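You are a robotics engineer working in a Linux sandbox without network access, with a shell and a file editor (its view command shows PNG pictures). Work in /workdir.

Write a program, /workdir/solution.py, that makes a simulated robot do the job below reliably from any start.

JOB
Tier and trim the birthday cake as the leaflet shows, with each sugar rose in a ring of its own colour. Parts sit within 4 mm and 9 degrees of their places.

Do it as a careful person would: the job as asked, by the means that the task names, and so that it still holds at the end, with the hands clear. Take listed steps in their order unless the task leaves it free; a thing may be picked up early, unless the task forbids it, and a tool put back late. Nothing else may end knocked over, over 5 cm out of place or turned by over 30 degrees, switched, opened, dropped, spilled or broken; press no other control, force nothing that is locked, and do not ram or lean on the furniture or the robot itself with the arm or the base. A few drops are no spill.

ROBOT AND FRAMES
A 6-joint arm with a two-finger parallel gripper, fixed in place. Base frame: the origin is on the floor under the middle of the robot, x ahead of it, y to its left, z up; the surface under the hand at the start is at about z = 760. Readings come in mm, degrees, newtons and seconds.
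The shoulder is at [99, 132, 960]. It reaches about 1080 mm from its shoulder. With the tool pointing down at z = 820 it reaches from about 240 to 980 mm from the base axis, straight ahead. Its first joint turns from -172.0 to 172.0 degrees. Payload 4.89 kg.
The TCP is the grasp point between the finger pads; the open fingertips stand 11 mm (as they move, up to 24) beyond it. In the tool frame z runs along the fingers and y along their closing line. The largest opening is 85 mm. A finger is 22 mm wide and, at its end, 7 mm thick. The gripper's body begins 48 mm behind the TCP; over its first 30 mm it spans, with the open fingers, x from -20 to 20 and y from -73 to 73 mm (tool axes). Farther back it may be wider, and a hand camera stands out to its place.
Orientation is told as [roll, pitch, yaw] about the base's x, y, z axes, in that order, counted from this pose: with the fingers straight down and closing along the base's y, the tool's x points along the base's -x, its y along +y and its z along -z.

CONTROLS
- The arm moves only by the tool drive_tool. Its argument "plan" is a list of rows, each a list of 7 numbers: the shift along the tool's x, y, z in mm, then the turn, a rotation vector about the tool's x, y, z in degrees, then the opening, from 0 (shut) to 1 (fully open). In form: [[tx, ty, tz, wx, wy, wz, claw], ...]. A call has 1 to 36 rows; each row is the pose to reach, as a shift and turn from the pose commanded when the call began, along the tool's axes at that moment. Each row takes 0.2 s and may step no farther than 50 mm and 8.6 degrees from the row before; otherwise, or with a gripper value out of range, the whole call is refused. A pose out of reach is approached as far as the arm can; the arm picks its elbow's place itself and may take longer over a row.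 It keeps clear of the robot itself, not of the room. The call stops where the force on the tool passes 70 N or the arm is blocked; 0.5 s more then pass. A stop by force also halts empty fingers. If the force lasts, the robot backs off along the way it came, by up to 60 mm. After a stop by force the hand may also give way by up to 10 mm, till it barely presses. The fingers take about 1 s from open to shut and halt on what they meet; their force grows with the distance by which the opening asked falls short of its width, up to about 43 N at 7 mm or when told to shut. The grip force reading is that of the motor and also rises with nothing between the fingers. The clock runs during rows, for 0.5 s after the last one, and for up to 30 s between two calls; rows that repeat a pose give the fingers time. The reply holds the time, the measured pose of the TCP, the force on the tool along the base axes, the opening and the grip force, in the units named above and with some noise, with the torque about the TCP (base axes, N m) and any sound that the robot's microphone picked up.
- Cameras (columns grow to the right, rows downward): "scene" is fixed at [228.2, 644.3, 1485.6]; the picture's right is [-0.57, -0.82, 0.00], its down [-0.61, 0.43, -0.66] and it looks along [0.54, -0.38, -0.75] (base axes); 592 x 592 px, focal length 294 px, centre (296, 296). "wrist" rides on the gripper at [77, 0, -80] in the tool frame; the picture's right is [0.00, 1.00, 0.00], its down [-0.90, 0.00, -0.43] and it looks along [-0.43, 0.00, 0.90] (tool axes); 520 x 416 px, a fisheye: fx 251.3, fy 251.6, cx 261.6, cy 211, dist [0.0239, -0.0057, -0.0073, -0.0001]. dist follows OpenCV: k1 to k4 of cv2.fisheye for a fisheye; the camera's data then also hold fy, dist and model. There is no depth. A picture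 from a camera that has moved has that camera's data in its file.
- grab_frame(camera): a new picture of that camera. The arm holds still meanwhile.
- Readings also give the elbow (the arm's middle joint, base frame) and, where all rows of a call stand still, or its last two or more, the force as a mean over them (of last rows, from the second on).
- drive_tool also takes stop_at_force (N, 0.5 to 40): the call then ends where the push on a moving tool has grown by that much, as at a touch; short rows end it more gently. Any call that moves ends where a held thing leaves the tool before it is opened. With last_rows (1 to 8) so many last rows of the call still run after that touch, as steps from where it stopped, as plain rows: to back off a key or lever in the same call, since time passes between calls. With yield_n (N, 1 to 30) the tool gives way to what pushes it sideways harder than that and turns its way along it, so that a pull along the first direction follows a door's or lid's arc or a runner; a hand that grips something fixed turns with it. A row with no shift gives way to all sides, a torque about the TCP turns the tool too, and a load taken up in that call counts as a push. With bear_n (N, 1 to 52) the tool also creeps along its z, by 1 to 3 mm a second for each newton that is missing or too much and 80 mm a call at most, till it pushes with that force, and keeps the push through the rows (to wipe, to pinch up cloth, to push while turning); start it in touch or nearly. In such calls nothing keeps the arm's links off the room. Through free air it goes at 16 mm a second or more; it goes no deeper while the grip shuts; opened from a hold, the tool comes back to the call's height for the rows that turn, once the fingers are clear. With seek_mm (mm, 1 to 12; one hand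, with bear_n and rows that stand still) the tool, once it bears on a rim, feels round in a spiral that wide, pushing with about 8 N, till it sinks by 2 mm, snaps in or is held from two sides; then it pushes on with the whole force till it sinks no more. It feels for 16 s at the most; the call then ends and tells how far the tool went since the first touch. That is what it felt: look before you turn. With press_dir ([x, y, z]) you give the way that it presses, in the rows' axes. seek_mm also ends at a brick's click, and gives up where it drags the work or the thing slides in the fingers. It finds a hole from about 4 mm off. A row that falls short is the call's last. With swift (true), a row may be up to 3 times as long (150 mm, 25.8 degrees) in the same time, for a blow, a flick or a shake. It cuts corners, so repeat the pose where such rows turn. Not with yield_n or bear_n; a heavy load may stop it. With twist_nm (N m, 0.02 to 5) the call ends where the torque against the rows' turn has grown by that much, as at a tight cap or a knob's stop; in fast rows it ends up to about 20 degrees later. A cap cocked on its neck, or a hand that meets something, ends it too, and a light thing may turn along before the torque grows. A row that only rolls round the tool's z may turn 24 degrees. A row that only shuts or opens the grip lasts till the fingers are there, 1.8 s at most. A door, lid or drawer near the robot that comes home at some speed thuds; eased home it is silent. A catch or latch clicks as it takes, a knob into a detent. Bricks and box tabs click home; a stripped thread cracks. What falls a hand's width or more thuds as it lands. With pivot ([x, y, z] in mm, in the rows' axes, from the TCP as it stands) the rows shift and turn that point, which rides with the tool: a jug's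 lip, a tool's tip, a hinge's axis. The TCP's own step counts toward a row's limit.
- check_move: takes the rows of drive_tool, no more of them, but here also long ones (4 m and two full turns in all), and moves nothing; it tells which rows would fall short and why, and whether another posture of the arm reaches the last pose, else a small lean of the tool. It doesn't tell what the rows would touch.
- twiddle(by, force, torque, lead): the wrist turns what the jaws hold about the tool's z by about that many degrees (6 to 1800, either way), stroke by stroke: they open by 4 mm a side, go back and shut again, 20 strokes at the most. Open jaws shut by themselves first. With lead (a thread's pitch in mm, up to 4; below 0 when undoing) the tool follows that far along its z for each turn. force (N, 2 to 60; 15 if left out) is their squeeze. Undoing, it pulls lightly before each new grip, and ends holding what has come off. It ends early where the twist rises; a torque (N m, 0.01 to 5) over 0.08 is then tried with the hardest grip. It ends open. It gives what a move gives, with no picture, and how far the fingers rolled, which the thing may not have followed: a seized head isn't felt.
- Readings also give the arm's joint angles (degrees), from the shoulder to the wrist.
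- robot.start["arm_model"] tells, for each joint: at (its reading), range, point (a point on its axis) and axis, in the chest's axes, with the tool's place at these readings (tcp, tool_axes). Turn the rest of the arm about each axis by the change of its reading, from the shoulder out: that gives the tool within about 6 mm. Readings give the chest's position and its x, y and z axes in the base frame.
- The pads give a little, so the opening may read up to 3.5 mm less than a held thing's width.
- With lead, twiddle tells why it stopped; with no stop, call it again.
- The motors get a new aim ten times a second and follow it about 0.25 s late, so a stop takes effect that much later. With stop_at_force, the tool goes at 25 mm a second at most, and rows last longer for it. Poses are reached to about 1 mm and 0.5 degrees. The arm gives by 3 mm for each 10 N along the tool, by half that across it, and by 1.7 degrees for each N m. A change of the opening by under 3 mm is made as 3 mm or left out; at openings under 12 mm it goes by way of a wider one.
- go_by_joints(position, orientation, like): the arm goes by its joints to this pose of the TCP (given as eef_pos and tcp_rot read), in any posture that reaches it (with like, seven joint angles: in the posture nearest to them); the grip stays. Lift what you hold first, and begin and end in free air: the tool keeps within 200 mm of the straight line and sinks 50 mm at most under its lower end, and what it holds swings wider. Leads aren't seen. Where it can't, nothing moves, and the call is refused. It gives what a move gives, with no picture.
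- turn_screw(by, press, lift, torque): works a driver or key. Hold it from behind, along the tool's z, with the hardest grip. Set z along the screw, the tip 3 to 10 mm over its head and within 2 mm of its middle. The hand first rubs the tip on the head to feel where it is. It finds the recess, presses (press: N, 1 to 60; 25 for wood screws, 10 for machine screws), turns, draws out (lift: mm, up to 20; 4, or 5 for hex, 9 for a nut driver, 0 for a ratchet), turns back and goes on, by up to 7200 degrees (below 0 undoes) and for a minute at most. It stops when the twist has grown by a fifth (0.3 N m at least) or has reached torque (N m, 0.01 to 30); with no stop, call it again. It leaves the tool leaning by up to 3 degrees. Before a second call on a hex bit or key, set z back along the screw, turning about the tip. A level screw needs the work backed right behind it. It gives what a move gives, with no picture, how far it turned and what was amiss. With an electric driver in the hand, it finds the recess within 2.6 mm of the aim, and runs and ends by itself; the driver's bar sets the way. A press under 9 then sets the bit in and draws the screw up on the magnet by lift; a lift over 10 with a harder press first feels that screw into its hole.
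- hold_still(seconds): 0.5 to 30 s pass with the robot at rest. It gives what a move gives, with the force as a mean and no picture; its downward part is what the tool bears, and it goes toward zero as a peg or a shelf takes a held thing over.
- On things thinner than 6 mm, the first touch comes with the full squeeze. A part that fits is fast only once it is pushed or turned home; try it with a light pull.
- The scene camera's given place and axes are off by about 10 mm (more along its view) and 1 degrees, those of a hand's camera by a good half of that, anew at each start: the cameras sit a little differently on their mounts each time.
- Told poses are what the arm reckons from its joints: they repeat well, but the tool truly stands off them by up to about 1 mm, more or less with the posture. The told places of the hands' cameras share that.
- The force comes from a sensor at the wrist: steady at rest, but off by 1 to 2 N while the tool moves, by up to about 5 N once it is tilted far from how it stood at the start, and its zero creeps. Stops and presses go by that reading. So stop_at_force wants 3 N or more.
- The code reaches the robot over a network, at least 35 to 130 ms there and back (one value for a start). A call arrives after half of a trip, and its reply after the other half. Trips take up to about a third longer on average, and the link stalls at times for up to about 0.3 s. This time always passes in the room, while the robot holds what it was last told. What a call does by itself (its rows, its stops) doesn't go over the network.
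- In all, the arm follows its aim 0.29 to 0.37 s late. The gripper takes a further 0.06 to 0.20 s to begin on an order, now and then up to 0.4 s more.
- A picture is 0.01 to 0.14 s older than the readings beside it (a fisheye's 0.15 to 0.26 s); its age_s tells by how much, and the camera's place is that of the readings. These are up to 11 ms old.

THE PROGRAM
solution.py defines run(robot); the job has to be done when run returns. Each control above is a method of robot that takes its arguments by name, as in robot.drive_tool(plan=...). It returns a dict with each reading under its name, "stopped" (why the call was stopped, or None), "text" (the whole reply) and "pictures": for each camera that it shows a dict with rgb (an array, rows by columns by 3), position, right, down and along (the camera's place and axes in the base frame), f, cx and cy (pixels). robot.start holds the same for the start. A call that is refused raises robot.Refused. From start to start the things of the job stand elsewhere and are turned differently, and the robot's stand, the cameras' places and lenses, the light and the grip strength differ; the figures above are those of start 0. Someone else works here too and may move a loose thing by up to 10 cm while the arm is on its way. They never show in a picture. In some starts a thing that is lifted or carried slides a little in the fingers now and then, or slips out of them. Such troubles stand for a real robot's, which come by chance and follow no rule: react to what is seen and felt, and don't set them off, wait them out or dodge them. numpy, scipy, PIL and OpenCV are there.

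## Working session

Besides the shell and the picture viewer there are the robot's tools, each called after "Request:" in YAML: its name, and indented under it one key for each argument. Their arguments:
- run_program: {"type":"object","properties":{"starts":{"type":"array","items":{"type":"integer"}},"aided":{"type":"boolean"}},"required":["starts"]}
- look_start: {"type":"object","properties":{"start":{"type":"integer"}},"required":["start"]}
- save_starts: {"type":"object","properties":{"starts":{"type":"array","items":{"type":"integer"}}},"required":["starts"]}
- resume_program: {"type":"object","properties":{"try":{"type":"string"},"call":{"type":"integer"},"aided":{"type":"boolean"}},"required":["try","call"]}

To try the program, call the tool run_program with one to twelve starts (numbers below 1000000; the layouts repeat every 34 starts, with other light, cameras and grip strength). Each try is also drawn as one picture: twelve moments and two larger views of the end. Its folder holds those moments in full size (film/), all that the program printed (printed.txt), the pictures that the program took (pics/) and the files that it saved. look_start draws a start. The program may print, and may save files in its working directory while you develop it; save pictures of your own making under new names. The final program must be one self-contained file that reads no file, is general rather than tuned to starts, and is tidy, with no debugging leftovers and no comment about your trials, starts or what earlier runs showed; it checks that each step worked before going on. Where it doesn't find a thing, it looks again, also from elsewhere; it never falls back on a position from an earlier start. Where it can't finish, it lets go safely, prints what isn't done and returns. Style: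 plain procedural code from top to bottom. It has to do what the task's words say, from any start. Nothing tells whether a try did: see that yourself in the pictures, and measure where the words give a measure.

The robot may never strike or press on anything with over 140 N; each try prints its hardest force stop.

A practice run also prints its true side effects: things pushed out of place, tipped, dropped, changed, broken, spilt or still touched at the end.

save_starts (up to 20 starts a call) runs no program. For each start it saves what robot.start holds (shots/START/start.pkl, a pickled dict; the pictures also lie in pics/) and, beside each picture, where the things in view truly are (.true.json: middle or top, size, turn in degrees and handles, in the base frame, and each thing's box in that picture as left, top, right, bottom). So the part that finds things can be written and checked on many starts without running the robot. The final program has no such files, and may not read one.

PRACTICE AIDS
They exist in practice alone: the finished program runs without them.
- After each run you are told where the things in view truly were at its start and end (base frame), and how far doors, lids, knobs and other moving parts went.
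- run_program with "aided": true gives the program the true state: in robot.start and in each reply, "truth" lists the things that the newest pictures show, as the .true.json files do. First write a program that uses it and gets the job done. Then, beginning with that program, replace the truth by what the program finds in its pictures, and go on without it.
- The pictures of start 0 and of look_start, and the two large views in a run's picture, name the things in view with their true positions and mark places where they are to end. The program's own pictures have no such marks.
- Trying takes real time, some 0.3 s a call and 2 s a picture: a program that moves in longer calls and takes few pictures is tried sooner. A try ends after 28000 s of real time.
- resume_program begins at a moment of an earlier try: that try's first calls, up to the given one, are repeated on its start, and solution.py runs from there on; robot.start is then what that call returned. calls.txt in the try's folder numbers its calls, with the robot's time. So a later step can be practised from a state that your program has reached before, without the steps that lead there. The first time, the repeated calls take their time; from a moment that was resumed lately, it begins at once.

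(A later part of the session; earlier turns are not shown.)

Request:
run_program:
  starts: [0,4,10,16]
  aided: true

```text
start 0: the program ran to its end; ended at 1940 s after 938 calls; force stops 0; side effects: none; picture: runs/025_start0/film.png
truly, at the start (base frame, mm): bottom cake tier middle [670.0, 337.0, 803.0], turned -91.0 degrees; sugar rose middle [573.0, 130.0, 789.0], turned -91.0 degrees; sugar rose middle [526.0, 18.0, 775.0], turned 85.0 degrees; sugar rose middle [627.0, 75.0, 789.0], turned -91.0 degrees; sugar rose middle [695.0, 38.0, 784.0], turned 26.0 degrees; sugar rose middle [697.0, -34.0, 784.0], turned -76.0 degrees; sugar rose middle [571.0, -32.0, 789.0], turned -91.0 degrees; sugar rose middle [628.0, 129.0, 789.0], turned -91.0 degrees; sugar rose middle [626.0, 21.0, 789.0], turned -91.0 degrees; cake pillar middle [770.0, 710.0, 819.0], turned -91.0 degrees; cake pillar middle [769.0, 654.0, 819.0], turned -91.0 degrees; cake pillar middle [768.0, 598.0, 819.0], turned -91.0 degrees; cake pillar middle [768.0, 542.0, 819.0], turned -91.0 degrees; top cake tier middle [556.0, 632.0, 812.0], turned 129.0 degrees; cake bell middle [865.0, -27.0, 785.0], turned 19.0 degrees; cake candle middle [763.0, 128.0, 807.0], turned -91.0 degrees
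truly, at the end (base frame, mm): bottom cake tier middle [670.0, 337.0, 803.0], turned -91.0 degrees; sugar rose middle [606.0, 276.0, 846.0], turned -91.0 degrees; sugar rose middle [733.0, 274.0, 846.0], turned 167.0 degrees; sugar rose middle [608.0, 403.0, 846.0], turned -90.0 degrees; sugar rose middle [735.0, 402.0, 846.0], turned 30.0 degrees; sugar rose middle [669.0, 248.0, 846.0], turned -75.0 degrees; sugar rose middle [671.0, 429.0, 846.0], turned -90.0 degrees; sugar rose middle [580.0, 339.0, 846.0], turned -90.0 degrees; sugar rose middle [759.0, 337.0, 846.0], turned -91.0 degrees; cake pillar middle [701.0, 305.0, 849.0], turned -46.0 degrees; cake pillar middle [638.0, 307.0, 849.0], turned -90.0 degrees; cake pillar middle [639.0, 372.0, 849.0], turned 36.0 degrees; top cake tier middle [670.0, 339.0, 940.0], turned 89.0 degrees; cake bell middle [877.0, 30.0, 776.0], turned -7.0 degrees; cake candle middle [718.0, -242.0, 767.0], turned 150.0 degrees; cake candle middle [648.0, -311.0, 767.0], turned -59.0 degrees
Setback: there is no clear way.
Setback: the pillar slipped out.
Setback: there is no clear way.
Setback: the pillar slipped out.
Setback: the bell slipped out.
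Setback: there is no room to grip the bell.
Setback: there is no room to grip the bell.
Stopped: the bell could not be put in its place.
Not done: bell, candles.

start 4: the program crashed; ended at 1210 s after 623 calls; force stops 0; side effects: none; picture: runs/025_start4/film.png
truly, at the start (base frame, mm): bottom cake tier middle [706.0, 301.0, 803.0], turned -91.0 degrees; sugar rose middle [606.0, 89.0, 789.0], turned -90.0 degrees; sugar rose middle [519.0, -4.0, 780.0], turned -168.0 degrees; sugar rose middle [880.0, 24.0, 780.0], turned 32.0 degrees; sugar rose middle [660.0, -73.0, 789.0], turned -90.0 degrees; sugar rose middle [547.0, 54.0, 780.0], turned 163.0 degrees; sugar rose middle [544.0, -52.0, 780.0], turned -160.0 degrees; sugar rose middle [661.0, 89.0, 789.0], turned -90.0 degrees; sugar rose middle [852.0, -65.0, 780.0], turned 19.0 degrees; cake pillar middle [805.0, 675.0, 819.0], turned -91.0 degrees; cake pillar middle [805.0, 619.0, 819.0], turned -91.0 degrees; cake pillar middle [804.0, 563.0, 819.0], turned -91.0 degrees; cake pillar middle [803.0, 507.0, 819.0], turned -91.0 degrees; top cake tier middle [664.0, 572.0, 812.0], turned -91.0 degrees; cake bell middle [728.0, 8.0, 789.0], turned -90.0 degrees; cake candle middle [796.0, 89.0, 807.0], turned -90.0 degrees
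truly, at the end (base frame, mm): bottom cake tier middle [706.0, 301.0, 803.0], turned -91.0 degrees; sugar rose middle [641.0, 239.0, 846.0], turned -90.0 degrees; sugar rose middle [642.0, 367.0, 846.0], turned 0.0 degrees; sugar rose middle [769.0, 366.0, 846.0], turned 32.0 degrees; sugar rose middle [769.0, 238.0, 846.0], turned -90.0 degrees; sugar rose middle [705.0, 213.0, 846.0], turned 166.0 degrees; sugar rose middle [616.0, 303.0, 846.0], turned -165.0 degrees; sugar rose middle [706.0, 393.0, 846.0], turned -91.0 degrees; sugar rose middle [796.0, 303.0, 846.0], turned 16.0 degrees; cake pillar middle [738.0, 335.0, 850.0], turned -90.0 degrees; cake pillar middle [672.0, 271.0, 850.0], turned -91.0 degrees; cake pillar middle [673.0, 335.0, 850.0], turned -90.0 degrees; top cake tier middle [664.0, 572.0, 812.0], turned -91.0 degrees; cake bell middle [728.0, 8.0, 789.0], turned -90.0 degrees; cake candle middle [796.0, 89.0, 807.0], turned -90.0 degrees; cake candle middle [795.0, 35.0, 807.0], turned -90.0 degrees
Setback: the rose slipped out.
Setback: the pillar slipped out.
Setback: the pillar slipped out.
Setback: a pillar is not to be found.
Traceback (most recent call last):
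  File "solution.py", line 1629, in run
    do_step(kind, colour)
    ~~~~~~~^^^^^^^^^^^^^^
  File "solution.py", line 1583, in do_step
    fetch_one(kind, colour)
    ~~~~~~~~~^^^^^^^^^^^^^^
  File "solution.py", line 1559, in fetch_one
    if take(part, empty_seats(kind, colour)):
       ~~~~^^^^^^^^^^^^^^^^^^^^^^^^^^^^^^^^^
  File "solution.py", line 1536, in take
    part, pictures = look_closely(part)
                     ~~~~~~~~~~~~^^^^^^
  File "solution.py", line 1112, in look_closely
    find_parts(kind, colour, pictures, centre, 120, astray)
    ~~~~~~~~~~^^^^^^^^^^^^^^^^^^^^^^^^^^^^^^^^^^^^^^^^^^^^^
  File "solution.py", line 1047, in find_parts
    for height in [56] + anywhere * [51] if floor == table else range(0, 50, 7):
                         ~~~~~~~~~^~~~~~
TypeError: can't multiply sequence by non-int of type 'numpy.bool'

start 10: the program ran to its end; ended at 1245 s after 636 calls; force stops 1, the hardest at 70 N; side effects: none; picture: runs/025_start10/film.png
truly, at the start (base frame, mm): bottom cake tier middle [670.0, 266.0, 803.0], turned -91.0 degrees; sugar rose middle [573.0, 59.0, 789.0], turned -91.0 degrees; sugar rose middle [899.0, -141.0, 780.0], turned -132.0 degrees; sugar rose middle [707.0, -110.0, 784.0], turned -76.0 degrees; sugar rose middle [626.0, -104.0, 789.0], turned -91.0 degrees; sugar rose middle [527.0, 37.0, 775.0], turned -96.0 degrees; sugar rose middle [515.0, -60.0, 780.0], turned -88.0 degrees; sugar rose middle [628.0, 58.0, 789.0], turned -91.0 degrees; sugar rose middle [626.0, -50.0, 789.0], turned -91.0 degrees; cake pillar middle [770.0, 639.0, 819.0], turned -91.0 degrees; cake pillar middle [769.0, 583.0, 819.0], turned -91.0 degrees; cake pillar middle [769.0, 527.0, 819.0], turned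 -91.0 degrees; cake pillar middle [768.0, 471.0, 819.0], turned -91.0 degrees; top cake tier middle [629.0, 536.0, 812.0], turned -91.0 degrees; cake bell middle [695.0, -24.0, 789.0], turned -91.0 degrees; cake candle middle [763.0, 56.0, 807.0], turned -91.0 degrees
truly, at the end (base frame, mm): bottom cake tier middle [651.0, 235.0, 803.0], turned -95.0 degrees; sugar rose middle [594.0, 305.0, 846.0], turned -96.0 degrees; sugar rose middle [581.0, 178.0, 846.0], turned 157.0 degrees; sugar rose middle [719.0, 293.0, 846.0], turned -78.0 degrees; sugar rose middle [708.0, 167.0, 846.0], turned -94.0 degrees; sugar rose middle [561.0, 244.0, 846.0], turned -78.0 degrees; sugar rose middle [740.0, 227.0, 846.0], turned -96.0 degrees; sugar rose middle [642.0, 146.0, 846.0], turned -94.0 degrees; sugar rose middle [659.0, 325.0, 846.0], turned -96.0 degrees; cake pillar middle [616.0, 207.0, 850.0], turned -81.0 degrees; cake pillar middle [622.0, 271.0, 850.0], turned -94.0 degrees; cake pillar middle [912.0, 510.0, 772.0], turned -62.0 degrees; cake pillar middle [687.0, 265.0, 850.0], turned -92.0 degrees; top cake tier middle [629.0, 536.0, 812.0], turned -91.0 degrees; cake bell middle [695.0, -24.0, 789.0], turned -91.0 degrees; cake candle middle [763.0, 56.0, 807.0], turned -91.0 degrees
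Setback: the rose slipped out.
Setback: the pillar slipped out.
Setback: there is no room to grip the pillar.
Setback: the pillar slipped out.
Setback: there is no room to grip the pillar.
Setback: the pillar is not where it was.
Setback: the pillar is not where it was.
Setback: a move ended early (stopped in row 12: the force on the tool passed its limit at 70 N (the readings are from after the stop); the commanded pose is now the measured one).
Setback: the pillar is not where it was.
Setback: there is no place to look from.
Setback: there is no place to look from.
Setback: there is no place to look from.
Setback: there is no place to look from.
Setback: there is no place to look from.
Setback: there is no place to look from.
Setback: there is no place to look from.
Setback: there is no place to look from.
Setback: there is no place to look from.
Setback: there is no place to look from.
Setback: there is no place to look from.
Stopped: the pillar could not be put in its place.
Not done: pillars, top tier, bell, candles.

start 16: the program crashed; ended at 1844 s after 975 calls; force stops 0; side effects: none; picture: runs/025_start16/film.png
truly, at the start (base frame, mm): bottom cake tier middle [564.0, 301.0, 803.0], turned -91.0 degrees; sugar rose middle [467.0, 94.0, 789.0], turned -91.0 degrees; sugar rose middle [465.0, -14.0, 789.0], turned -91.0 degrees; sugar rose middle [698.0, -33.0, 792.0], turned -109.0 degrees; sugar rose middle [605.0, -83.0, 784.0], turned -146.0 degrees; sugar rose middle [427.0, 58.0, 777.0], turned -104.0 degrees; sugar rose middle [425.0, -60.0, 777.0], turned -93.0 degrees; sugar rose middle [522.0, 94.0, 789.0], turned -91.0 degrees; sugar rose middle [730.0, 12.0, 780.0], turned -82.0 degrees; cake pillar middle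 [664.0, 675.0, 819.0], turned -91.0 degrees; cake pillar middle [663.0, 619.0, 819.0], turned -91.0 degrees; cake pillar middle [662.0, 563.0, 819.0], turned -91.0 degrees; cake pillar middle [662.0, 507.0, 819.0], turned -91.0 degrees; top cake tier middle [484.0, 620.0, 812.0], turned -130.0 degrees; cake bell middle [589.0, 12.0, 789.0], turned -91.0 degrees; cake candle middle [657.0, 92.0, 807.0], turned -91.0 degrees
truly, at the end (base frame, mm): bottom cake tier middle [564.0, 301.0, 803.0], turned -91.0 degrees; sugar rose middle [501.0, 367.0, 846.0], turned -90.0 degrees; sugar rose middle [627.0, 238.0, 846.0], turned -90.0 degrees; sugar rose middle [628.0, 365.0, 846.0], turned -152.0 degrees; sugar rose middle [499.0, 240.0, 846.0], turned -151.0 degrees; sugar rose middle [655.0, 301.0, 846.0], turned -119.0 degrees; sugar rose middle [566.0, 393.0, 846.0], turned -103.0 degrees; sugar rose middle [563.0, 213.0, 846.0], turned -90.0 degrees; sugar rose middle [475.0, 304.0, 846.0], turned -83.0 degrees; cake pillar middle [597.0, 334.0, 849.0], turned -90.0 degrees; cake pillar middle [596.0, 270.0, 849.0], turned 31.0 degrees; cake pillar middle [532.0, 335.0, 849.0], turned -91.0 degrees; cake pillar middle [531.0, 271.0, 849.0], turned -91.0 degrees; top cake tier middle [563.0, 301.0, 940.0], turned -91.0 degrees; cake bell middle [563.0, 302.0, 981.0], turned -73.0 degrees; cake candle middle [592.0, 272.0, 979.0], turned -30.0 degrees
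Setback: the rose slipped out.
Setback: the pillar slipped out.
Setback: the pillar is not where it was.
Setback: the pillar is not where it was.
Setback: the pillar is not where it was.
Setback: the pillar is not where it was.
Setback: the pillar slipped out.
Setback: the fingers met something beside the pillar.
Setback: the pillar is not where it was.
Setback: the bell slipped out.
Setback: the candle slipped out.
Setback: the candle slipped out.
Traceback (most recent call last):
  File "solution.py", line 1630, in run
    if check_cake():
       ~~~~~~~~~~^^
  File "solution.py", line 1596, in check_cake
    covers = [cover for picture in pictures for cover in colour_cover(picture, seated_part(seat))]
                                                         ~~~~~~~~~~~~^^^^^^^^^^^^^^^^^^^^^^^^^^^^
  File "solution.py", line 455, in colour_cover
    covers.append(free @ sample(colour_map(picture, colour), pixels) / free.sum())
                                ~~~~~~~~~~^^^^^^^^^^^^^^^^^
  File "solution.py", line 378, in colour_map
    for low, high, least in COLOURS[colour]], 0)
                            ~~~~~~~^^^^^^^^
KeyError: 'white'
```

```bash
cd /workdir && ls && wc -l src/*.py && cat build.sh && cat ed.py && cat src/a_head.py src/b_geom.py src/c_move.py src/d_cam.py
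```

```text
base.py
build.sh
cal0.npy
cal4.npy
cal7.npy
cals.pkl
cam.py
dev.py
e1.py
e2.py
e3.py
e4.py
e5.py
e6.py
e7.py
e8.py
e9.py
ed.py
lib0.py
lyi.py
meas.py
pics
pk.py
runs
sheet.py
shots
si.py
sm.py
solution.py
src
src_v1
start0
t1.py
t2.py
t3.py
t4.py
t5.py
t6.py
tab.py
tab2.py
trk.py
up.py
v
x1.py
x2.py
x3.py
x4.py
x5.py
x6.py
x7.py
x8.py
x9.py
y1.py
y2.py
y3.py
y4.py
y5.py
y6.py
y7.py
y8.py
z1.py
z2.py
z3.py
z4.py
z5.py
z6.py
   49 src/a_head.py
  170 src/b_geom.py
   72 src/c_move.py
   59 src/d_cam.py
  166 src/e_fit.py
  137 src/f_shapes.py
  201 src/g_find.py
   82 src/h_travel.py
  202 src/i_survey.py
  159 src/j_plan.py
  228 src/k_handle.py
  112 src/z_job.py
 1637 total
#!/bin/sh
cat src/*.py dev.py "$@" > solution.py && python -c "import ast;ast.parse(open('solution.py').read())"
def edit(p,*pairs):
    s=open(p).read()
    for a,b in pairs:
        assert a in s,(p,a)
        s=s.replace(a,b)
    open(p,'w').write(s)
def between(p,a,b,new):
    s=open(p).read(); i=s.index(a); j=s.index(b,i) if b else len(s)
    open(p,'w').write(s[:i]+new+s[j:])
"""Tier and trim the birthday cake in the leaflet's order: pink roses, yellow roses,
pillars, top tier, bell, candles.

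Lengths are in mm, angles in degrees. A hand pose is [x, y, z, yaw, tilt]: the fingers
always close along a level line, yaw is the way the hand camera faces, and a positive
tilt points the fingers that way, which brings the camera low.
"""
import cv2
import numpy as np
from scipy import ndimage
from scipy.optimize import least_squares
from scipy.spatial.transform import Rotation

cv2.setNumThreads(1)

UP = np.array([0.0, 0.0, 1.0])
BENCH_TOP = 760.0
FULL_OPEN = 85.0
CAMERA_AT = np.array([77.0, 0.0, -80.0])
CAMERA_LEAN = 25.5

# The arm: link lengths and the joint ranges that are used.
UPPER_ARM, FOREARM, WRIST_SIDE, WRIST_LINK, HAND_LENGTH = 425.0, 392.0, 134.0, 100.0, 242.0
JOINT_LOW = np.array([-160.0, -85.0, 14.0, -55.0, 24.0, -168.0])
JOINT_HIGH = np.array([160.0, 105.0, 158.0, 215.0, 156.0, 168.0])

# The two tiers.
CAKE_HEIGHT, CAKE_RADIUS, ROSE_CIRCLE, PILLAR_CIRCLE = 87.0, 110.0, 90.0, 46.0
TIER_HEIGHT, TIER_RADIUS, TIER_PEG, CANDLE_CIRCLE, DOWEL_HEIGHT = 65.0, 55.0, 11.0, 41.1, 30.0
PILLAR_HEIGHT = 56.0

# Each colour as ranges of (lowest hue, highest hue, least saturation).
COLOURS = {"pink": [(-42, 1, 0.19)], "yellow": [(34, 64, 0.5), (43, 66, 0.24)], "brass": [(-30, 58, 0.45)],
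           "blue": [(-168, -141, 0.22)], "purple": [(-105, -62, 0.2)],
           "pink ring": [(-48, 4, 0.11)], "yellow ring": [(38, 70, 0.2)], "blue ring": [(-172, -138, 0.11)]}

# What is known of the robot and the bench; filled in as the job goes on.
now = {}
world = {}


class Trouble(Exception):
    """A step did not work; the message says why."""


class Missing(Trouble):
    """A part is nowhere on the bench."""


# ---------------------------------------------------------------- geometry

def unit(v):
    v = np.asarray(v, float)
    return v / np.maximum(np.linalg.norm(v, axis=-1, keepdims=True), 1e-9)


def heading(angle):
    """Level unit vectors at these angles from the base's x."""
    a = np.radians(angle)
    return np.stack([np.cos(a), np.sin(a), np.zeros_like(a)], -1)


def bearing(v):
    return np.degrees(np.arctan2(v[..., 1], v[..., 0]))


def wrap(angle, period=360.0):
    return (angle + period / 2) % period - period / 2


def angle_between(a, b):
    return np.degrees(np.arccos(np.clip(np.sum(unit(a) * unit(b), -1), -1, 1)))


def turn_z(angle):
    return Rotation.from_euler("z", angle, degrees=True).as_matrix()


def across(axis):
    """Two unit vectors at right angles to the axis and to each other."""
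    u = unit(np.cross(axis, UP if abs(axis[2]) < 0.9 else [1.0, 0.0, 0.0]))
    return u, np.cross(axis, u)


def hand_axes(pose):
    """The tool's x, y and z as columns, for one pose or for many."""
    pose = np.asarray(pose, float)
    ahead, tilt = heading(pose[..., 3]), np.radians(pose[..., 4:5])
    x = -np.cos(tilt) * ahead - np.sin(tilt) * UP
    z = np.sin(tilt) * ahead - np.cos(tilt) * UP
    return np.stack([x, np.cross(z, x), z], -1)


def grid(*values):
    """Every combination of the values, one to a row."""
    return np.stack(np.meshgrid(*values, indexing="ij"), -1).reshape(-1, len(values)).astype(float)


# ---------------------------------------------------------------- the robot's body

def arm_posture(poses):
    """For many poses: whether the arm reaches them, and points along its wrist and forearm."""
    axes = hand_axes(poses)
    z = axes[..., 2]
    wrist = poses[:, :3] - HAND_LENGTH * z
    rel = wrist - now["shoulder"]
    flat = np.maximum(np.hypot(rel[:, 0], rel[:, 1]), WRIST_SIDE + 1)
    q1 = bearing(rel) - np.degrees(np.arcsin(WRIST_SIDE / flat))
    out, side = heading(q1), heading(q1 + 90)
    lean = np.arctan2(-np.sum(z * out, 1), -z[:, 2])
    link = np.cos(lean)[:, None] * out - np.sin(lean)[:, None] * UP
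    knuckle = wrist - WRIST_LINK * link
    r, h = np.sum((knuckle - now["shoulder"]) * out, 1), knuckle[:, 2] - now["shoulder"][2]
    bend = np.arccos(np.clip((r * r + h * h - UPPER_ARM ** 2 - FOREARM ** 2) / (2 * UPPER_ARM * FOREARM), -1, 1))
    q2 = np.arctan2(r, h) - np.arctan2(FOREARM * np.sin(bend), UPPER_ARM + FOREARM * np.cos(bend))
    roll = np.degrees(np.arctan2(np.sum(link * axes[..., 1], 1), -np.sum(link * axes[..., 0], 1)))
    roll = q1 - poses[:, 3] + wrap(roll - (q1 - poses[:, 3]))
    joints = np.column_stack([q1, np.degrees(q2), np.degrees(bend), np.degrees(q2 + bend - lean),
                              angle_between(z, side), roll])
    reached = np.all((joints > JOINT_LOW) & (joints < JOINT_HIGH), 1)
    elbow = now["shoulder"] + UPPER_ARM * (np.sin(q2)[:, None] * out + np.cos(q2)[:, None] * UP)
    end = knuckle - (WRIST_SIDE - 7) * side
    points = [wrist, wrist - 25 * z, knuckle, knuckle - 20 * link, (knuckle + end) / 2, end,
              0.8 * end + 0.2 * elbow, 0.6 * end + 0.4 * elbow]
    return reached, np.stack(points, 1)


def finger_reach(opening):
    """How far the fingertips stand beyond the TCP; they swing on a 57 mm link."""
    return np.sqrt(57.0 ** 2 - (opening / 2 - 6) ** 2) - 33.0


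def finger_balls(opening):
    """Both fingers as balls [x, y, z, radius] in the tool frame."""
    y, tip = opening / 2, finger_reach(opening)
    balls = [[x, y + 3.5, tip - back, 3.5] for x in (-7.5, -2.5, 2.5, 7.5) for back in (3.5, 9.5)]
    balls += [[x, y + 3.5, tip - back, 3.8] for x in (-7.5, 7.5) for back in (16, 23, 30)]
    balls += [[x, y + out, tip - 0.5, 0.5] for x in (-10.5, 10.5) for out in (0.5, 6.5)]
    balls += [[0, y + 6, tip - back, 6.5] for back in (14, 24)]
    balls += [[x, y + 8, tip - 42, 8.5] for x in (-11, 0, 11)]
    balls += [[x, y + 25, tip - 48, 9] for x in (-6, 6)]
    balls += [[x, y / 2 + 10, tip / 2 - 48, 10] for x in (-10, 10)]
    balls += [[x, y / 2 + 39, tip / 2 - 52, 12] for x in (-7, 7)]
    balls = np.array(balls)
    return np.vstack([balls, balls * [1, -1, 1, 1]])


def hand_balls(opening):
    """Fingers, gripper body and camera as balls in the tool frame."""
    body = [[0, y, -68, 20] for y in (-53, -27, 0, 27, 53)]
    body += [[0, 0, z, 41] for z in (-103, -130, -160, -195)]
    body += [[82, 0, -91, 27], [55, 0, -108, 16]]
    return np.vstack([finger_balls(opening), body])


# ---------------------------------------------------------------- clearance

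def box(centre, half, axes):
    return "box", np.array(centre, float), np.array(half, float), axes


def rod(start, end, radius):
    return "rod", np.array(start, float), np.array(end, float), radius


def drum(top, radius, height):
    return "drum", np.array(top, float), radius, height


def distance_to(solid, points):
    """Signed distance from the points to a box, a rod with round ends or an upright drum."""
    kind, origin, a, b = solid
    rel = points - origin
    if kind == "rod":
        line = a - origin
        share = np.clip(rel @ line / max(line @ line, 1e-6), 0, 1)
        return np.linalg.norm(rel - share[..., None] * line, axis=-1) - b
    if kind == "box":
        over = np.abs(rel @ b) - a
    else:
        over = np.stack([np.hypot(rel[..., 0], rel[..., 1]) - a, np.abs(rel[..., 2] + b / 2) - b / 2], -1)
    return np.linalg.norm(np.maximum(over, 0), axis=-1) + np.minimum(over.max(-1), 0)


def gap(poses, balls, solids, limit=40.0):
    """The least distance, up to limit, between balls that ride on the tool and the solids."""
    points = poses[:, None, :3] + balls[:, :3] @ hand_axes(poses).transpose(0, 2, 1)
    return ball_gap(points, balls[:, 3], solids, limit)


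def ball_gap(points, radii, solids, limit):
    least = np.full(len(points), limit)
    middle = points.mean(0)
    spread = np.linalg.norm(points - middle, axis=-1).max(0) + radii + limit
    for solid in solids:
        near = distance_to(solid, middle) < spread
        if near.any():
            least = np.minimum(least, (distance_to(solid, points[:, near]) - radii[near]).min(1))
    return least


def clearance(poses, opening, solids, load=None, limit=40.0):
    """The room left at each pose; very negative where the arm does not reach.

    The bulky parts, whose shape is known less well than the fingers', count as 6 mm thicker.
    """
    poses = np.atleast_2d(np.asarray(poses, float))
    reached, arm = arm_posture(poses)
    room = np.full(len(poses), -1000.0)
    if reached.any():
        balls = hand_balls(opening)
        balls[balls[:, 3] > 15, 3] += 6
        if load is not None:
            balls = np.vstack([balls, load])
        room[reached] = np.minimum(gap(poses[reached], balls, solids, limit),
                                   ball_gap(arm[reached], np.full(arm.shape[1], 62.0), solids, limit))
    return room


# ---------------------------------------------------------------- moving

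def note_reply(reply, target=None):
    """Keep the readings, and the best guess of the pose that is now commanded."""
    position = np.array(reply["eef_pos"], float)
    axes = Rotation.from_euler("xyz", reply["tcp_rot"], degrees=True).as_matrix() @ np.diag([-1.0, 1.0, -1.0])
    yaw = bearing(axes[:, 1]) - 90
    near_yaw = reply["joint angles"][0] - reply["joint angles"][-1]
    tilt = np.degrees(np.arctan2(-axes[2, 0], -axes[2, 2]))
    now.update(reply=reply, position=position, axes=axes, width=reply["grip_width"],
               force=np.array(reply.get("mean force", reply["ft_force"]), float),
               pose=np.array([*position, near_yaw + wrap(yaw - near_yaw), tilt]),
               aim=(position, axes))
    if target is not None and np.linalg.norm(target[:3] - position) < 1.5:
        half = Rotation.from_matrix(axes.T @ hand_axes(target)).as_rotvec() / 2
        now["aim"] = (position + target[:3]) / 2, axes @ Rotation.from_rotvec(half).as_matrix()


def steps_along(start, end, step, turn=8.0):
    """Poses from start to end, no more than step mm and turn degrees apart, eased at both ends."""
    change = end - start
    rows = max(np.linalg.norm(change[:3]) / step, np.hypot(change[3], change[4]) / turn)
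    count = int(np.ceil(rows))
    weights = np.ones(max(count, 1)) if count < 3 else np.array([0.4] + [1.0] * count + [0.4])
    return start + np.cumsum(weights)[:, None] / weights.sum() * change


def send(poses, **options):
    """Drive through the poses, in as many calls as it takes. False if a call was stopped."""
    poses = list(poses)
    while poses:
        count = min(len(poses), 36)
        while count > 1 and max(np.hypot(*(p[3:] - now["pose"][3:])) for p in poses[:count]) > 160:
            count -= 1
        part, poses = np.array(poses[:count]), poses[count:]
        position, axes = now["aim"]
        shifts = (part[:, :3] - position) @ axes
        turns = Rotation.from_matrix(axes.T @ hand_axes(part)).as_rotvec(degrees=True)
        plan = np.column_stack([shifts, turns, np.full(count, now["opening"] / FULL_OPEN)])
        try:
            reply = now["robot"].drive_tool(plan=plan.tolist(), **options)
        except now["robot"].Refused as refusal:
            raise Trouble(f"a move was refused ({refusal})")
        short = np.linalg.norm(part[-1, :3] - position) < 80
        note_reply(reply, part[-1] if short and not reply["stopped"] else None)
        if reply["stopped"] or np.linalg.norm(part[-1, :3] - now["position"]) > 12:
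            return False
    return True


def move(*waypoints, step=45.0, settle=2, **options):
    """Go through the waypoints in straight lines. False if the move was stopped."""
    poses, last = [], now["pose"]
    for waypoint in waypoints:
        waypoint = np.array(waypoint, float)
        poses += list(steps_along(last, waypoint, step, 7.6))
        last = waypoint
    return send(poses + [last] * settle, **options)


def set_fingers(opening):
    """Open or shut the fingers where the hand stands."""
    now["opening"] = float(np.clip(opening, 0, FULL_OPEN))
    aim = now["aim"]
    note_reply(now["robot"].drive_tool(plan=[[0, 0, 0, 0, 0, 0, now["opening"] / FULL_OPEN]] * 3))
    now["aim"] = aim


def raised(pose, by):
    return np.array(pose, float) + [0, 0, by, 0, 0]


# ---------------------------------------------------------------- the hand camera

def take_picture():
    """A picture of the hand camera, with the hand's place beside it."""
    picture = dict(now["robot"].grab_frame(camera="wrist")["pictures"]["wrist"])
    left, _, right = np.linalg.svd(np.column_stack([picture["right"], picture["down"], picture["along"]]))
    picture.update(told_axes=left @ right, hand=(now["position"], now["axes"]), width=now["width"])
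    return picture


def camera_pose(picture, mount=None):
    """The camera's true place and axes: the told ones, corrected by the error of its mount."""
    mount = now["mount"] if mount is None else mount
    told = picture["told_axes"]
    return picture["position"] + told @ mount[:3], told @ cv2.Rodrigues(np.radians(mount[3:]))[0]


def lens_factor(picture, angle):
    k, square = picture["dist"], angle * angle
    return 1 + square * (k[0] + square * (k[1] + square * (k[2] + square * k[3])))


def project(picture, points, mount=None):
    origin, axes = camera_pose(picture, mount)
    local = (points - origin) @ axes
    flat = np.maximum(np.hypot(local[..., 0], local[..., 1]), 1e-9)
    angle = np.minimum(np.arctan2(flat, local[..., 2]), 1.6)
    scale = angle * lens_factor(picture, angle) / flat
    return np.stack([picture["cx"] + picture["f"] * scale * local[..., 0],
                     picture["cy"] + picture["fy"] * scale * local[..., 1]], -1)


def sample(image, pixels):
    """The image's values at these pixel positions; zero outside it."""
    flat = pixels.reshape(-1, 2).astype(np.float32)
    padded = np.zeros((-(-len(flat) // 256) * 256, 2), np.float32)
    padded[:len(flat)] = flat
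    values = cv2.remap(image, padded.reshape(-1, 256, 2), None, cv2.INTER_LINEAR)
    return values.reshape(len(padded), -1)[:len(flat)].reshape(pixels.shape[:-1] + image.shape[2:])


def free_view(picture):
    """1 where the picture shows the bench, 0 where it shows the gripper or the lens's rim."""
    if "free" not in picture:
        free = np.zeros(picture["rgb"].shape[:2], np.uint8)
        cv2.circle(free, (round(picture["cx"]), round(picture["cy"])), 268, 1, -1)
        free[:3], free[:, :3], free[:, -3:], free[365:] = 0, 0, 0, 0
        balls = finger_balls(picture["width"])
        position, axes = picture["hand"]
        centres = position + balls[:, :3] @ axes.T
        radii = (balls[:, 3] + 1.5) * picture["f"] / np.linalg.norm(centres - camera_pose(picture)[0], axis=1)
        pixels = project(picture, centres)
        for half in np.split(np.column_stack([pixels, radii]), 2):
            rims = half[:, None, :2] + half[:, None, 2:] * heading(np.arange(0, 360, 30))[:, :2]
            for group in (half[:, 2] > 0) & (balls[:len(half), 3] < 8), balls[:len(half), 3] > 8:
                cv2.fillConvexPoly(free, cv2.convexHull(rims[group].reshape(-1, 2).astype(np.int32)), 0)
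        free[300:, :150], free[300:, -150:] = 0, 0
        picture["free"] = free.astype(np.float32)
    return picture["free"]
```

```bash
cd /workdir && cat src/e_fit.py src/f_shapes.py
```

```text
# ---------------------------------------------------------------- fitting shapes to pictures

def ramp(value):
    return np.clip(value + 0.5, 0, 1)


def balanced(picture):
    """The picture's colours as shares of the icing's white."""
    if "balanced" not in picture:
        picture["balanced"] = cv2.GaussianBlur((picture["rgb"] / now["white"]).astype(np.float32), (0, 0), 0.6)
    return picture["balanced"]


def colour_map(picture, colour):
    """From 0 to 1: how well each pixel matches the colour."""
    if colour not in picture:
        hue, saturation, value = cv2.split(cv2.cvtColor(balanced(picture), cv2.COLOR_RGB2HSV))
        if colour == "hole":
            around = cv2.morphologyEx(value, cv2.MORPH_CLOSE, cv2.getStructuringElement(cv2.MORPH_ELLIPSE, (35, 35)))
            match = ramp((0.84 - value / (around + 0.01)) / 0.16)
        elif colour == "pale":
            match = ramp((0.2 - saturation) / 0.14) * ramp((value - 0.4) / 0.2)
        else:
            match = ramp((value - 0.1) / 0.08) * np.max(
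                [ramp(((high - low) / 2 - np.abs(wrap(hue - (low + high) / 2))) / 8) * ramp((saturation - least) / 0.12)
                 for low, high, least in COLOURS[colour]], 0)
        picture[colour] = match.astype(np.float32)
    return picture[colour]


def lathe(profile, centre=0.0):
    """Points on a solid of revolution about z, from its (height, radius) pairs."""
    spokes = heading(np.arange(0.0, 360.0, 10.0))
    return np.vstack([centre + radius * spokes + height * UP for height, radius in profile])


def placed(body, points):
    return body["origin"] + np.asarray(points, float) @ body["axes"].T


def shifted(body, change, frame):
    """The body after a shift and a turn about its middle, both along the frame's axes."""
    turn = cv2.Rodrigues(frame @ np.radians(change[3:6]))[0]
    middle = body["axes"][:, 2] * body.get("middle", 0.0)
    return dict(body, origin=body["origin"] + middle - turn @ middle + frame @ change[:3], axes=turn @ body["axes"])


def find_edges(picture, body, span):
    """Look up to span pixels to both sides of the body's outline for the edge of its colour.

    One row for each outline point in view: the point in the body's frame, the edge's
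    pixel, the outline's normal, the edge's strength and its distance from the outline.
    """
    normals = heading(np.arange(0.0, 360.0, 10.0))[:, :2]
    steps = np.arange(-span - 2, span + 2.1, 0.5)
    rows = []
    for colour, points in body["pieces"]:
        pixels = project(picture, placed(body, points))
        reach = pixels @ normals.T
        index, way = np.nonzero(reach > reach.max(0) - 0.15)
        lines = pixels[index, None] + steps[:, None] * normals[way, None]
        match, rgb = sample(colour_map(picture, colour), lines), sample(balanced(picture), lines)
        drop = np.clip(match[:, :-8] - match[:, 8:], 0, 1)
        slope = np.linalg.norm(rgb[:, 3:-5] - rgb[:, 5:-3], axis=-1)
        score = drop * np.sqrt(slope) * np.exp(-0.3 * (steps[4:-4] / span) ** 2) + 1e-4
        best = score.argmax(1)
        peak = score ** 6 * (np.abs(steps[4:-4] - steps[4 + best, None]) < 1.1)
        miss = peak @ steps[4:-4] / peak.sum(1)
        seen = sample(free_view(picture), lines).min(1) > 0.9
        rows.append(np.column_stack([points[index], pixels[index] + miss[:, None] * normals[way], normals[way],
                                     drop[np.arange(len(best)), best], miss])[seen])
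    return np.vstack(rows)


def edge_misses(picture, body, edges, mount=None):
    offsets = project(picture, placed(body, edges[:, :3]), mount) - edges[:, 3:5]
    return np.sum(offsets * edges[:, 5:7], 1) * edges[:, 7]


def solve(misses, guess, tolerance):
    """Least squares in which misses beyond the tolerance count little and the unknowns stay near zero."""
    for _ in range(5):
        miss, nudges = misses(guess), 0.01 * np.eye(len(guess))
        slopes = np.column_stack([misses(guess + nudge) - miss for nudge in nudges]) / 0.01
        weighted = slopes.T / (1 + (miss / tolerance) ** 2)
        guess = guess - np.linalg.solve(weighted @ slopes + np.eye(len(guess)), weighted @ miss + guess)
    return guess


def outline_match(pictures, body):
    """The share of the body's outline, as far as it is in view, that lies on an edge."""
    edges = np.vstack([find_edges(picture, body, 3) for picture in pictures])
    return np.sum((edges[:, 7] > 0.35) & (np.abs(edges[:, 8]) < 1.6)) / (len(edges) + 8)


def colour_cover(picture, body):
    """For each of the body's coloured pieces that is in view, the share of it that shows its colour."""
    covers = []
    for colour, points in body["pieces"]:
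        pixels = project(picture, placed(body, 0.75 * points + 0.25 * points.mean(0)))
        free = sample(free_view(picture), pixels)
        if free.mean() > 0.5 and colour != "pale":
            covers.append(free @ sample(colour_map(picture, colour), pixels) / free.sum())
    return covers


def has_moved(picture, body):
    """True if the body's place is in view but none of its coloured pieces is there."""
    matches = [outline_match([picture], dict(body, pieces=[piece])) for piece in body["pieces"]]
    return max(colour_cover(picture, body), default=1) < 0.5 and max(matches) < 0.3


def fit_body(body, pictures, slack, spans=(6, 3, 2), frame=np.eye(3)):
    """Move the body onto its outlines. slack: how freely it shifts and turns along the frame's axes."""
    slack, change = np.array(slack, float), np.zeros(6)

    def misses(guess):
        moved = shifted(body, guess * slack, frame)
        return np.concatenate([edge_misses(picture, moved, found) for picture, found in zip(pictures, edges)])

    for span in spans:
        edges = [find_edges(picture, shifted(body, change * slack, frame), span) for picture in pictures]
        change = solve(misses, change, span / 3)
    body = shifted(body, change * slack, frame)
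    return dict(body, match=outline_match(pictures, body))


def top_view(pictures, colour, centre, half, step, quorum=1):
    """The colour as seen on a level square round the centre, and the points of that square."""
    side = np.arange(-half, half + step / 2, step)
    points = centre + grid(side, side, [0.0]).reshape(len(side), len(side), 3)
    return vote(pictures, colour, points, quorum), points


def vote(pictures, colour, points, quorum):
    """The mean match of the colour at the points, over the pictures that show them."""
    total, count = 0.0, 0.0
    for picture in pictures:
        pixels = project(picture, points)
        free = sample(free_view(picture), pixels)
        total, count = total + free * sample(colour_map(picture, colour), pixels), count + free
    return total / np.maximum(count, quorum)


def find_pattern(pictures, body, half, turns):
    """Slide and turn the body on its level until its coloured marks lie on spots of their colours.

    The result holds "match", the share of the marks that were met.
    """
    spots = {}
    for colour in {colour for colour, _ in body["pieces"]}:
        view, points = top_view(pictures, colour, body["origin"], half + ROSE_CIRCLE + 20, 2.0)
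        spots[colour] = np.clip((cv2.GaussianBlur(view, (0, 0), 3) - cv2.GaussianBlur(view, (0, 0), 8)) / 0.3, 0, 2)
    inside = np.linalg.norm(points - body["origin"], axis=-1) <= half
    best = dict(body, match=-1.0)
    for turn in turns:
        axes, total = turn_z(turn) @ body["axes"], 0.0
        for colour, mark in body["pieces"]:
            cells = np.rint(axes @ mark.mean(0) / 2).astype(int)
            total = total + np.tanh(1.5 * np.roll(spots[colour], (-cells[0], -cells[1]), (0, 1)))
        total = total * inside / len(body["pieces"])
        if total.max() > best["match"]:
            best = dict(body, axes=axes, match=total.max(), origin=points.reshape(-1, 3)[total.argmax()])
    return best


# ---------------------------------------------------------------- the things' shapes

# A part's origin is where it rests on its seat; heights run from there along its axis.
#   outline: (height, radius) of what is coloured       rods: (from, to, radius) of its bulk
#   tip: how far it sinks as it is seated               hoops: (height, radius, thickness) of its brims
#   grips: (height, width, lowest, highest for the pads)
SHAPES = {
    "rose": dict(outline=[(0, 10.5), (5, 13.3), (14.5, 13.8), (19.3, 9)], middle=9.7, tip=21.0,
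                 rods=[(9.7, 9.7, 14.6), (-18, 0, 3.2)], hoops=[],
                 grips=[(9.7, 27.2, -99, 99), (-12, 6.3, -99, -2)]),
    "bell": dict(outline=[(0, 19), (2, 19), (37, 14), (42, 11.5), (50.5, 2)], middle=24.0, tip=DOWEL_HEIGHT,
                 rods=[(14.5, 34, 14.5), (44, 48, 4)], hoops=[(3, 16, 3)], grips=[(27, 28.4, 9, 99)]),
    "candle": dict(outline=[(7, 5.5), (20, 5.5), (33, 5.5), (46, 5.5), (59, 5.5)], middle=33.0, tip=18.0,
                   rods=[(4, 58, 6), (3.5, 3.5, 7.5), (-16, 0, 2.5)], hoops=[], grips=[(44, 10.8, 10, 99)]),
    "pillar": dict(outline=[(45, 12), (55.5, 12)], middle=50.0, tip=49.0,
                   rods=[(8, 48, 12.5), (-43, 0, 6)], hoops=[], grips=[(46, 23.3, 8, 99)]),
    "tier": dict(outline=[(0, 8), (DOWEL_HEIGHT, 8)], middle=0.0, tip=TIER_PEG, rods=[(0, 24, 8)],
                 hoops=[(-12, 45, 12), (-30, 45, 12), (-53, 57, 12)], grips=[(16, 16.0, 2, 99)]),
}

# The side views of the longer parts, by which they are found once they have fallen over.
#   flank: (height, radius)       tinted: the heights that show the part's colour
SIDE_VIEWS = {
    "bell": dict(flank=[(0, 19), (2, 19), (11, 14.3), (38, 14), (43, 10.5), (43.1, 4), (50, 3.5)], tinted=(0, 50)),
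    "candle": dict(flank=[(-16, 2.4), (-0.1, 2.4), (0, 7.3), (7, 7.3), (7.1, 5.5), (59, 5.5)], tinted=(7, 59)),
    "pillar": dict(flank=[(-48, 1.5), (-39, 6), (-0.1, 6), (0, 12), (4, 12), (4.1, 10), (43.9, 10), (44, 12), (56, 12)],
                   tinted=(-48, 56)),
}

# How far from upright each part rests on its side.
RESTING_LEAN = {"rose": 88.0, "bell": 98.0, "candle": 92.0, "pillar": 90.0}


def make_part(kind, colour, origin, axis=UP):
    shape = SHAPES[kind]
    pieces = [(colour, lathe(shape["outline"]))]
    if kind == "pillar":
        pieces.append(("hole", lathe([(PILLAR_HEIGHT - 1.4, 5.2)])))
    return dict(kind=kind, colour=colour, origin=np.array(origin, float), middle=shape["middle"],
                axes=np.column_stack([*across(axis), axis]), pieces=pieces)


def middle_of(part):
    return placed(part, part["middle"] * UP)


def make_cake(origin):
    """The top of the bottom tier: its rings, yellow and pink in turn."""
    rings = [("pink ring" if k % 2 else "yellow ring", lathe([(0, 9.9)], ROSE_CIRCLE * heading(45.0 * k)))
             for k in range(8)]
    return dict(origin=np.array(origin, float), axes=np.eye(3), pieces=rings)


def make_tier(origin):
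    """The top of the top tier: its blue rings, which lie in line with its pegs."""
    rings = [("blue ring", lathe([(0, 8.1)], CANDLE_CIRCLE * heading(45.0 + 90 * k))) for k in range(4)]
    return dict(kind="tier", colour="white", origin=np.array(origin, float), middle=0.0, axes=np.eye(3), pieces=rings)


def make_seats():
    """Every place that the leaflet shows, on the bottom tier ("cake") or on the top tier."""
    def seat(kind, colour, base, offset, mark=None):
        marks = [(mark[0], lathe([(0, mark[1])], offset))] if mark else []
        return dict(kind=kind, colour=colour, base=base, offset=offset, marks=marks, filled=False)

    seats = [seat("tier", "white", "cake", (PILLAR_HEIGHT + TIER_HEIGHT - TIER_PEG) * UP),
             seat("bell", "brass", "tier", 0 * UP)]
    for angle in 0.0, 90.0, 180.0, 270.0:
        straight, slanting = heading(angle), heading(angle + 45)
        seats += [seat("rose", "pink", "cake", ROSE_CIRCLE * slanting, ("pink ring", 9.9)),
                  seat("rose", "yellow", "cake", ROSE_CIRCLE * straight, ("yellow ring", 9.9)),
                  seat("pillar", "pale", "cake", PILLAR_CIRCLE * slanting, ("hole", 6.3)),
                  seat("candle", "blue", "tier", CANDLE_CIRCLE * slanting, ("blue ring", 8.1))]
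    return seats


def empty_seats(kind, colour):
    return [seat for seat in world["seats"] if (seat["kind"], seat["colour"]) == (kind, colour) and not seat["filled"]]


def seat_place(seat):
    return placed(world[seat["base"]], seat["offset"])


def seated_part(seat):
    return make_part(seat["kind"], seat["colour"], seat_place(seat))


def bench_solids(middle):
    """The bench round the middle of its cake place: top, wall, shelf, shutter, leaflet; and the robot's stand."""
    def block(low, high):
        return box(middle + (np.array(low) + high) / 2, (np.array(high) - low) / 2, np.eye(3))

    slope = Rotation.from_euler("y", -61, degrees=True).as_matrix()
    return [block([-200, -1500, -300], [400, 520, 0]), block([380, -1500, 0], [500, 900, 900]),
            block([305, -1500, 175], [400, 900, 225]), block([305, -1500, 330], [400, 900, 900]),
            box(middle + [172, 0, 0] + slope @ [150, 0, -80], [158, 218, 82], slope),
            drum([30, 0, 1050], 130, 1000)]


def part_solids(part):
    shape = SHAPES[part["kind"]]
    return ([rod(placed(part, low * UP), placed(part, high * UP), radius) for low, high, radius in shape["rods"]]
            + [drum(placed(part, height * UP) + thick * UP, radius + thick, 2 * thick)
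               for height, radius, thick in shape["hoops"]])


def part_balls(part):
    """The part as balls [x, y, z, radius], in the frame that its place is given in."""
    shape = SHAPES[part["kind"]]
    balls = [[0, 0, height, radius] for low, high, radius in shape["rods"]
             for height in np.linspace(low, high, 1 + int(np.ceil((high - low) / 7)))]
    balls += [[*(radius * way[:2]), height, thick] for height, radius, thick in shape["hoops"]
              for way in heading(np.arange(0.0, 360.0, 20.0))]
    balls = np.array(balls, float)
    return np.column_stack([placed(part, balls[:, :3]), balls[:, 3]])


def fixtures():
    """The bench, the tray, the rack and the cake as far as it is built, as solids."""
    top = world["cake"]["origin"]
    solids = world["bench"] + world["rack"] + [drum(top, CAKE_RADIUS + 2, CAKE_HEIGHT), drum(top - 68 * UP, 130, 19)]
    if world["tray"]:
        tray = world["tray"]
        boxes = [([0, 0, 2], [139, 120, 2]), ([-67, 0, 15], [45.5, 100, 15]), ([95.5, 0, 13], [18.5, 100, 13])]
        for side in -1, 1:
            boxes += [([side * 138, 0, 6], [2, 120, 6]), ([0, side * 118, 6], [140, 2, 6])]
        solids += [box(placed(tray, centre), half, tray["axes"]) for centre, half in boxes]
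    return solids + [solid for seat in world["seats"] if seat["filled"] for solid in part_solids(seated_part(seat))]


def obstacles(*skip):
    """Everything known on the bench as solids, but for the parts to skip."""
    parts = [part for part in world["parts"] if not any(part is other for other in skip)]
    return fixtures() + [solid for part in parts for solid in part_solids(part)]
```

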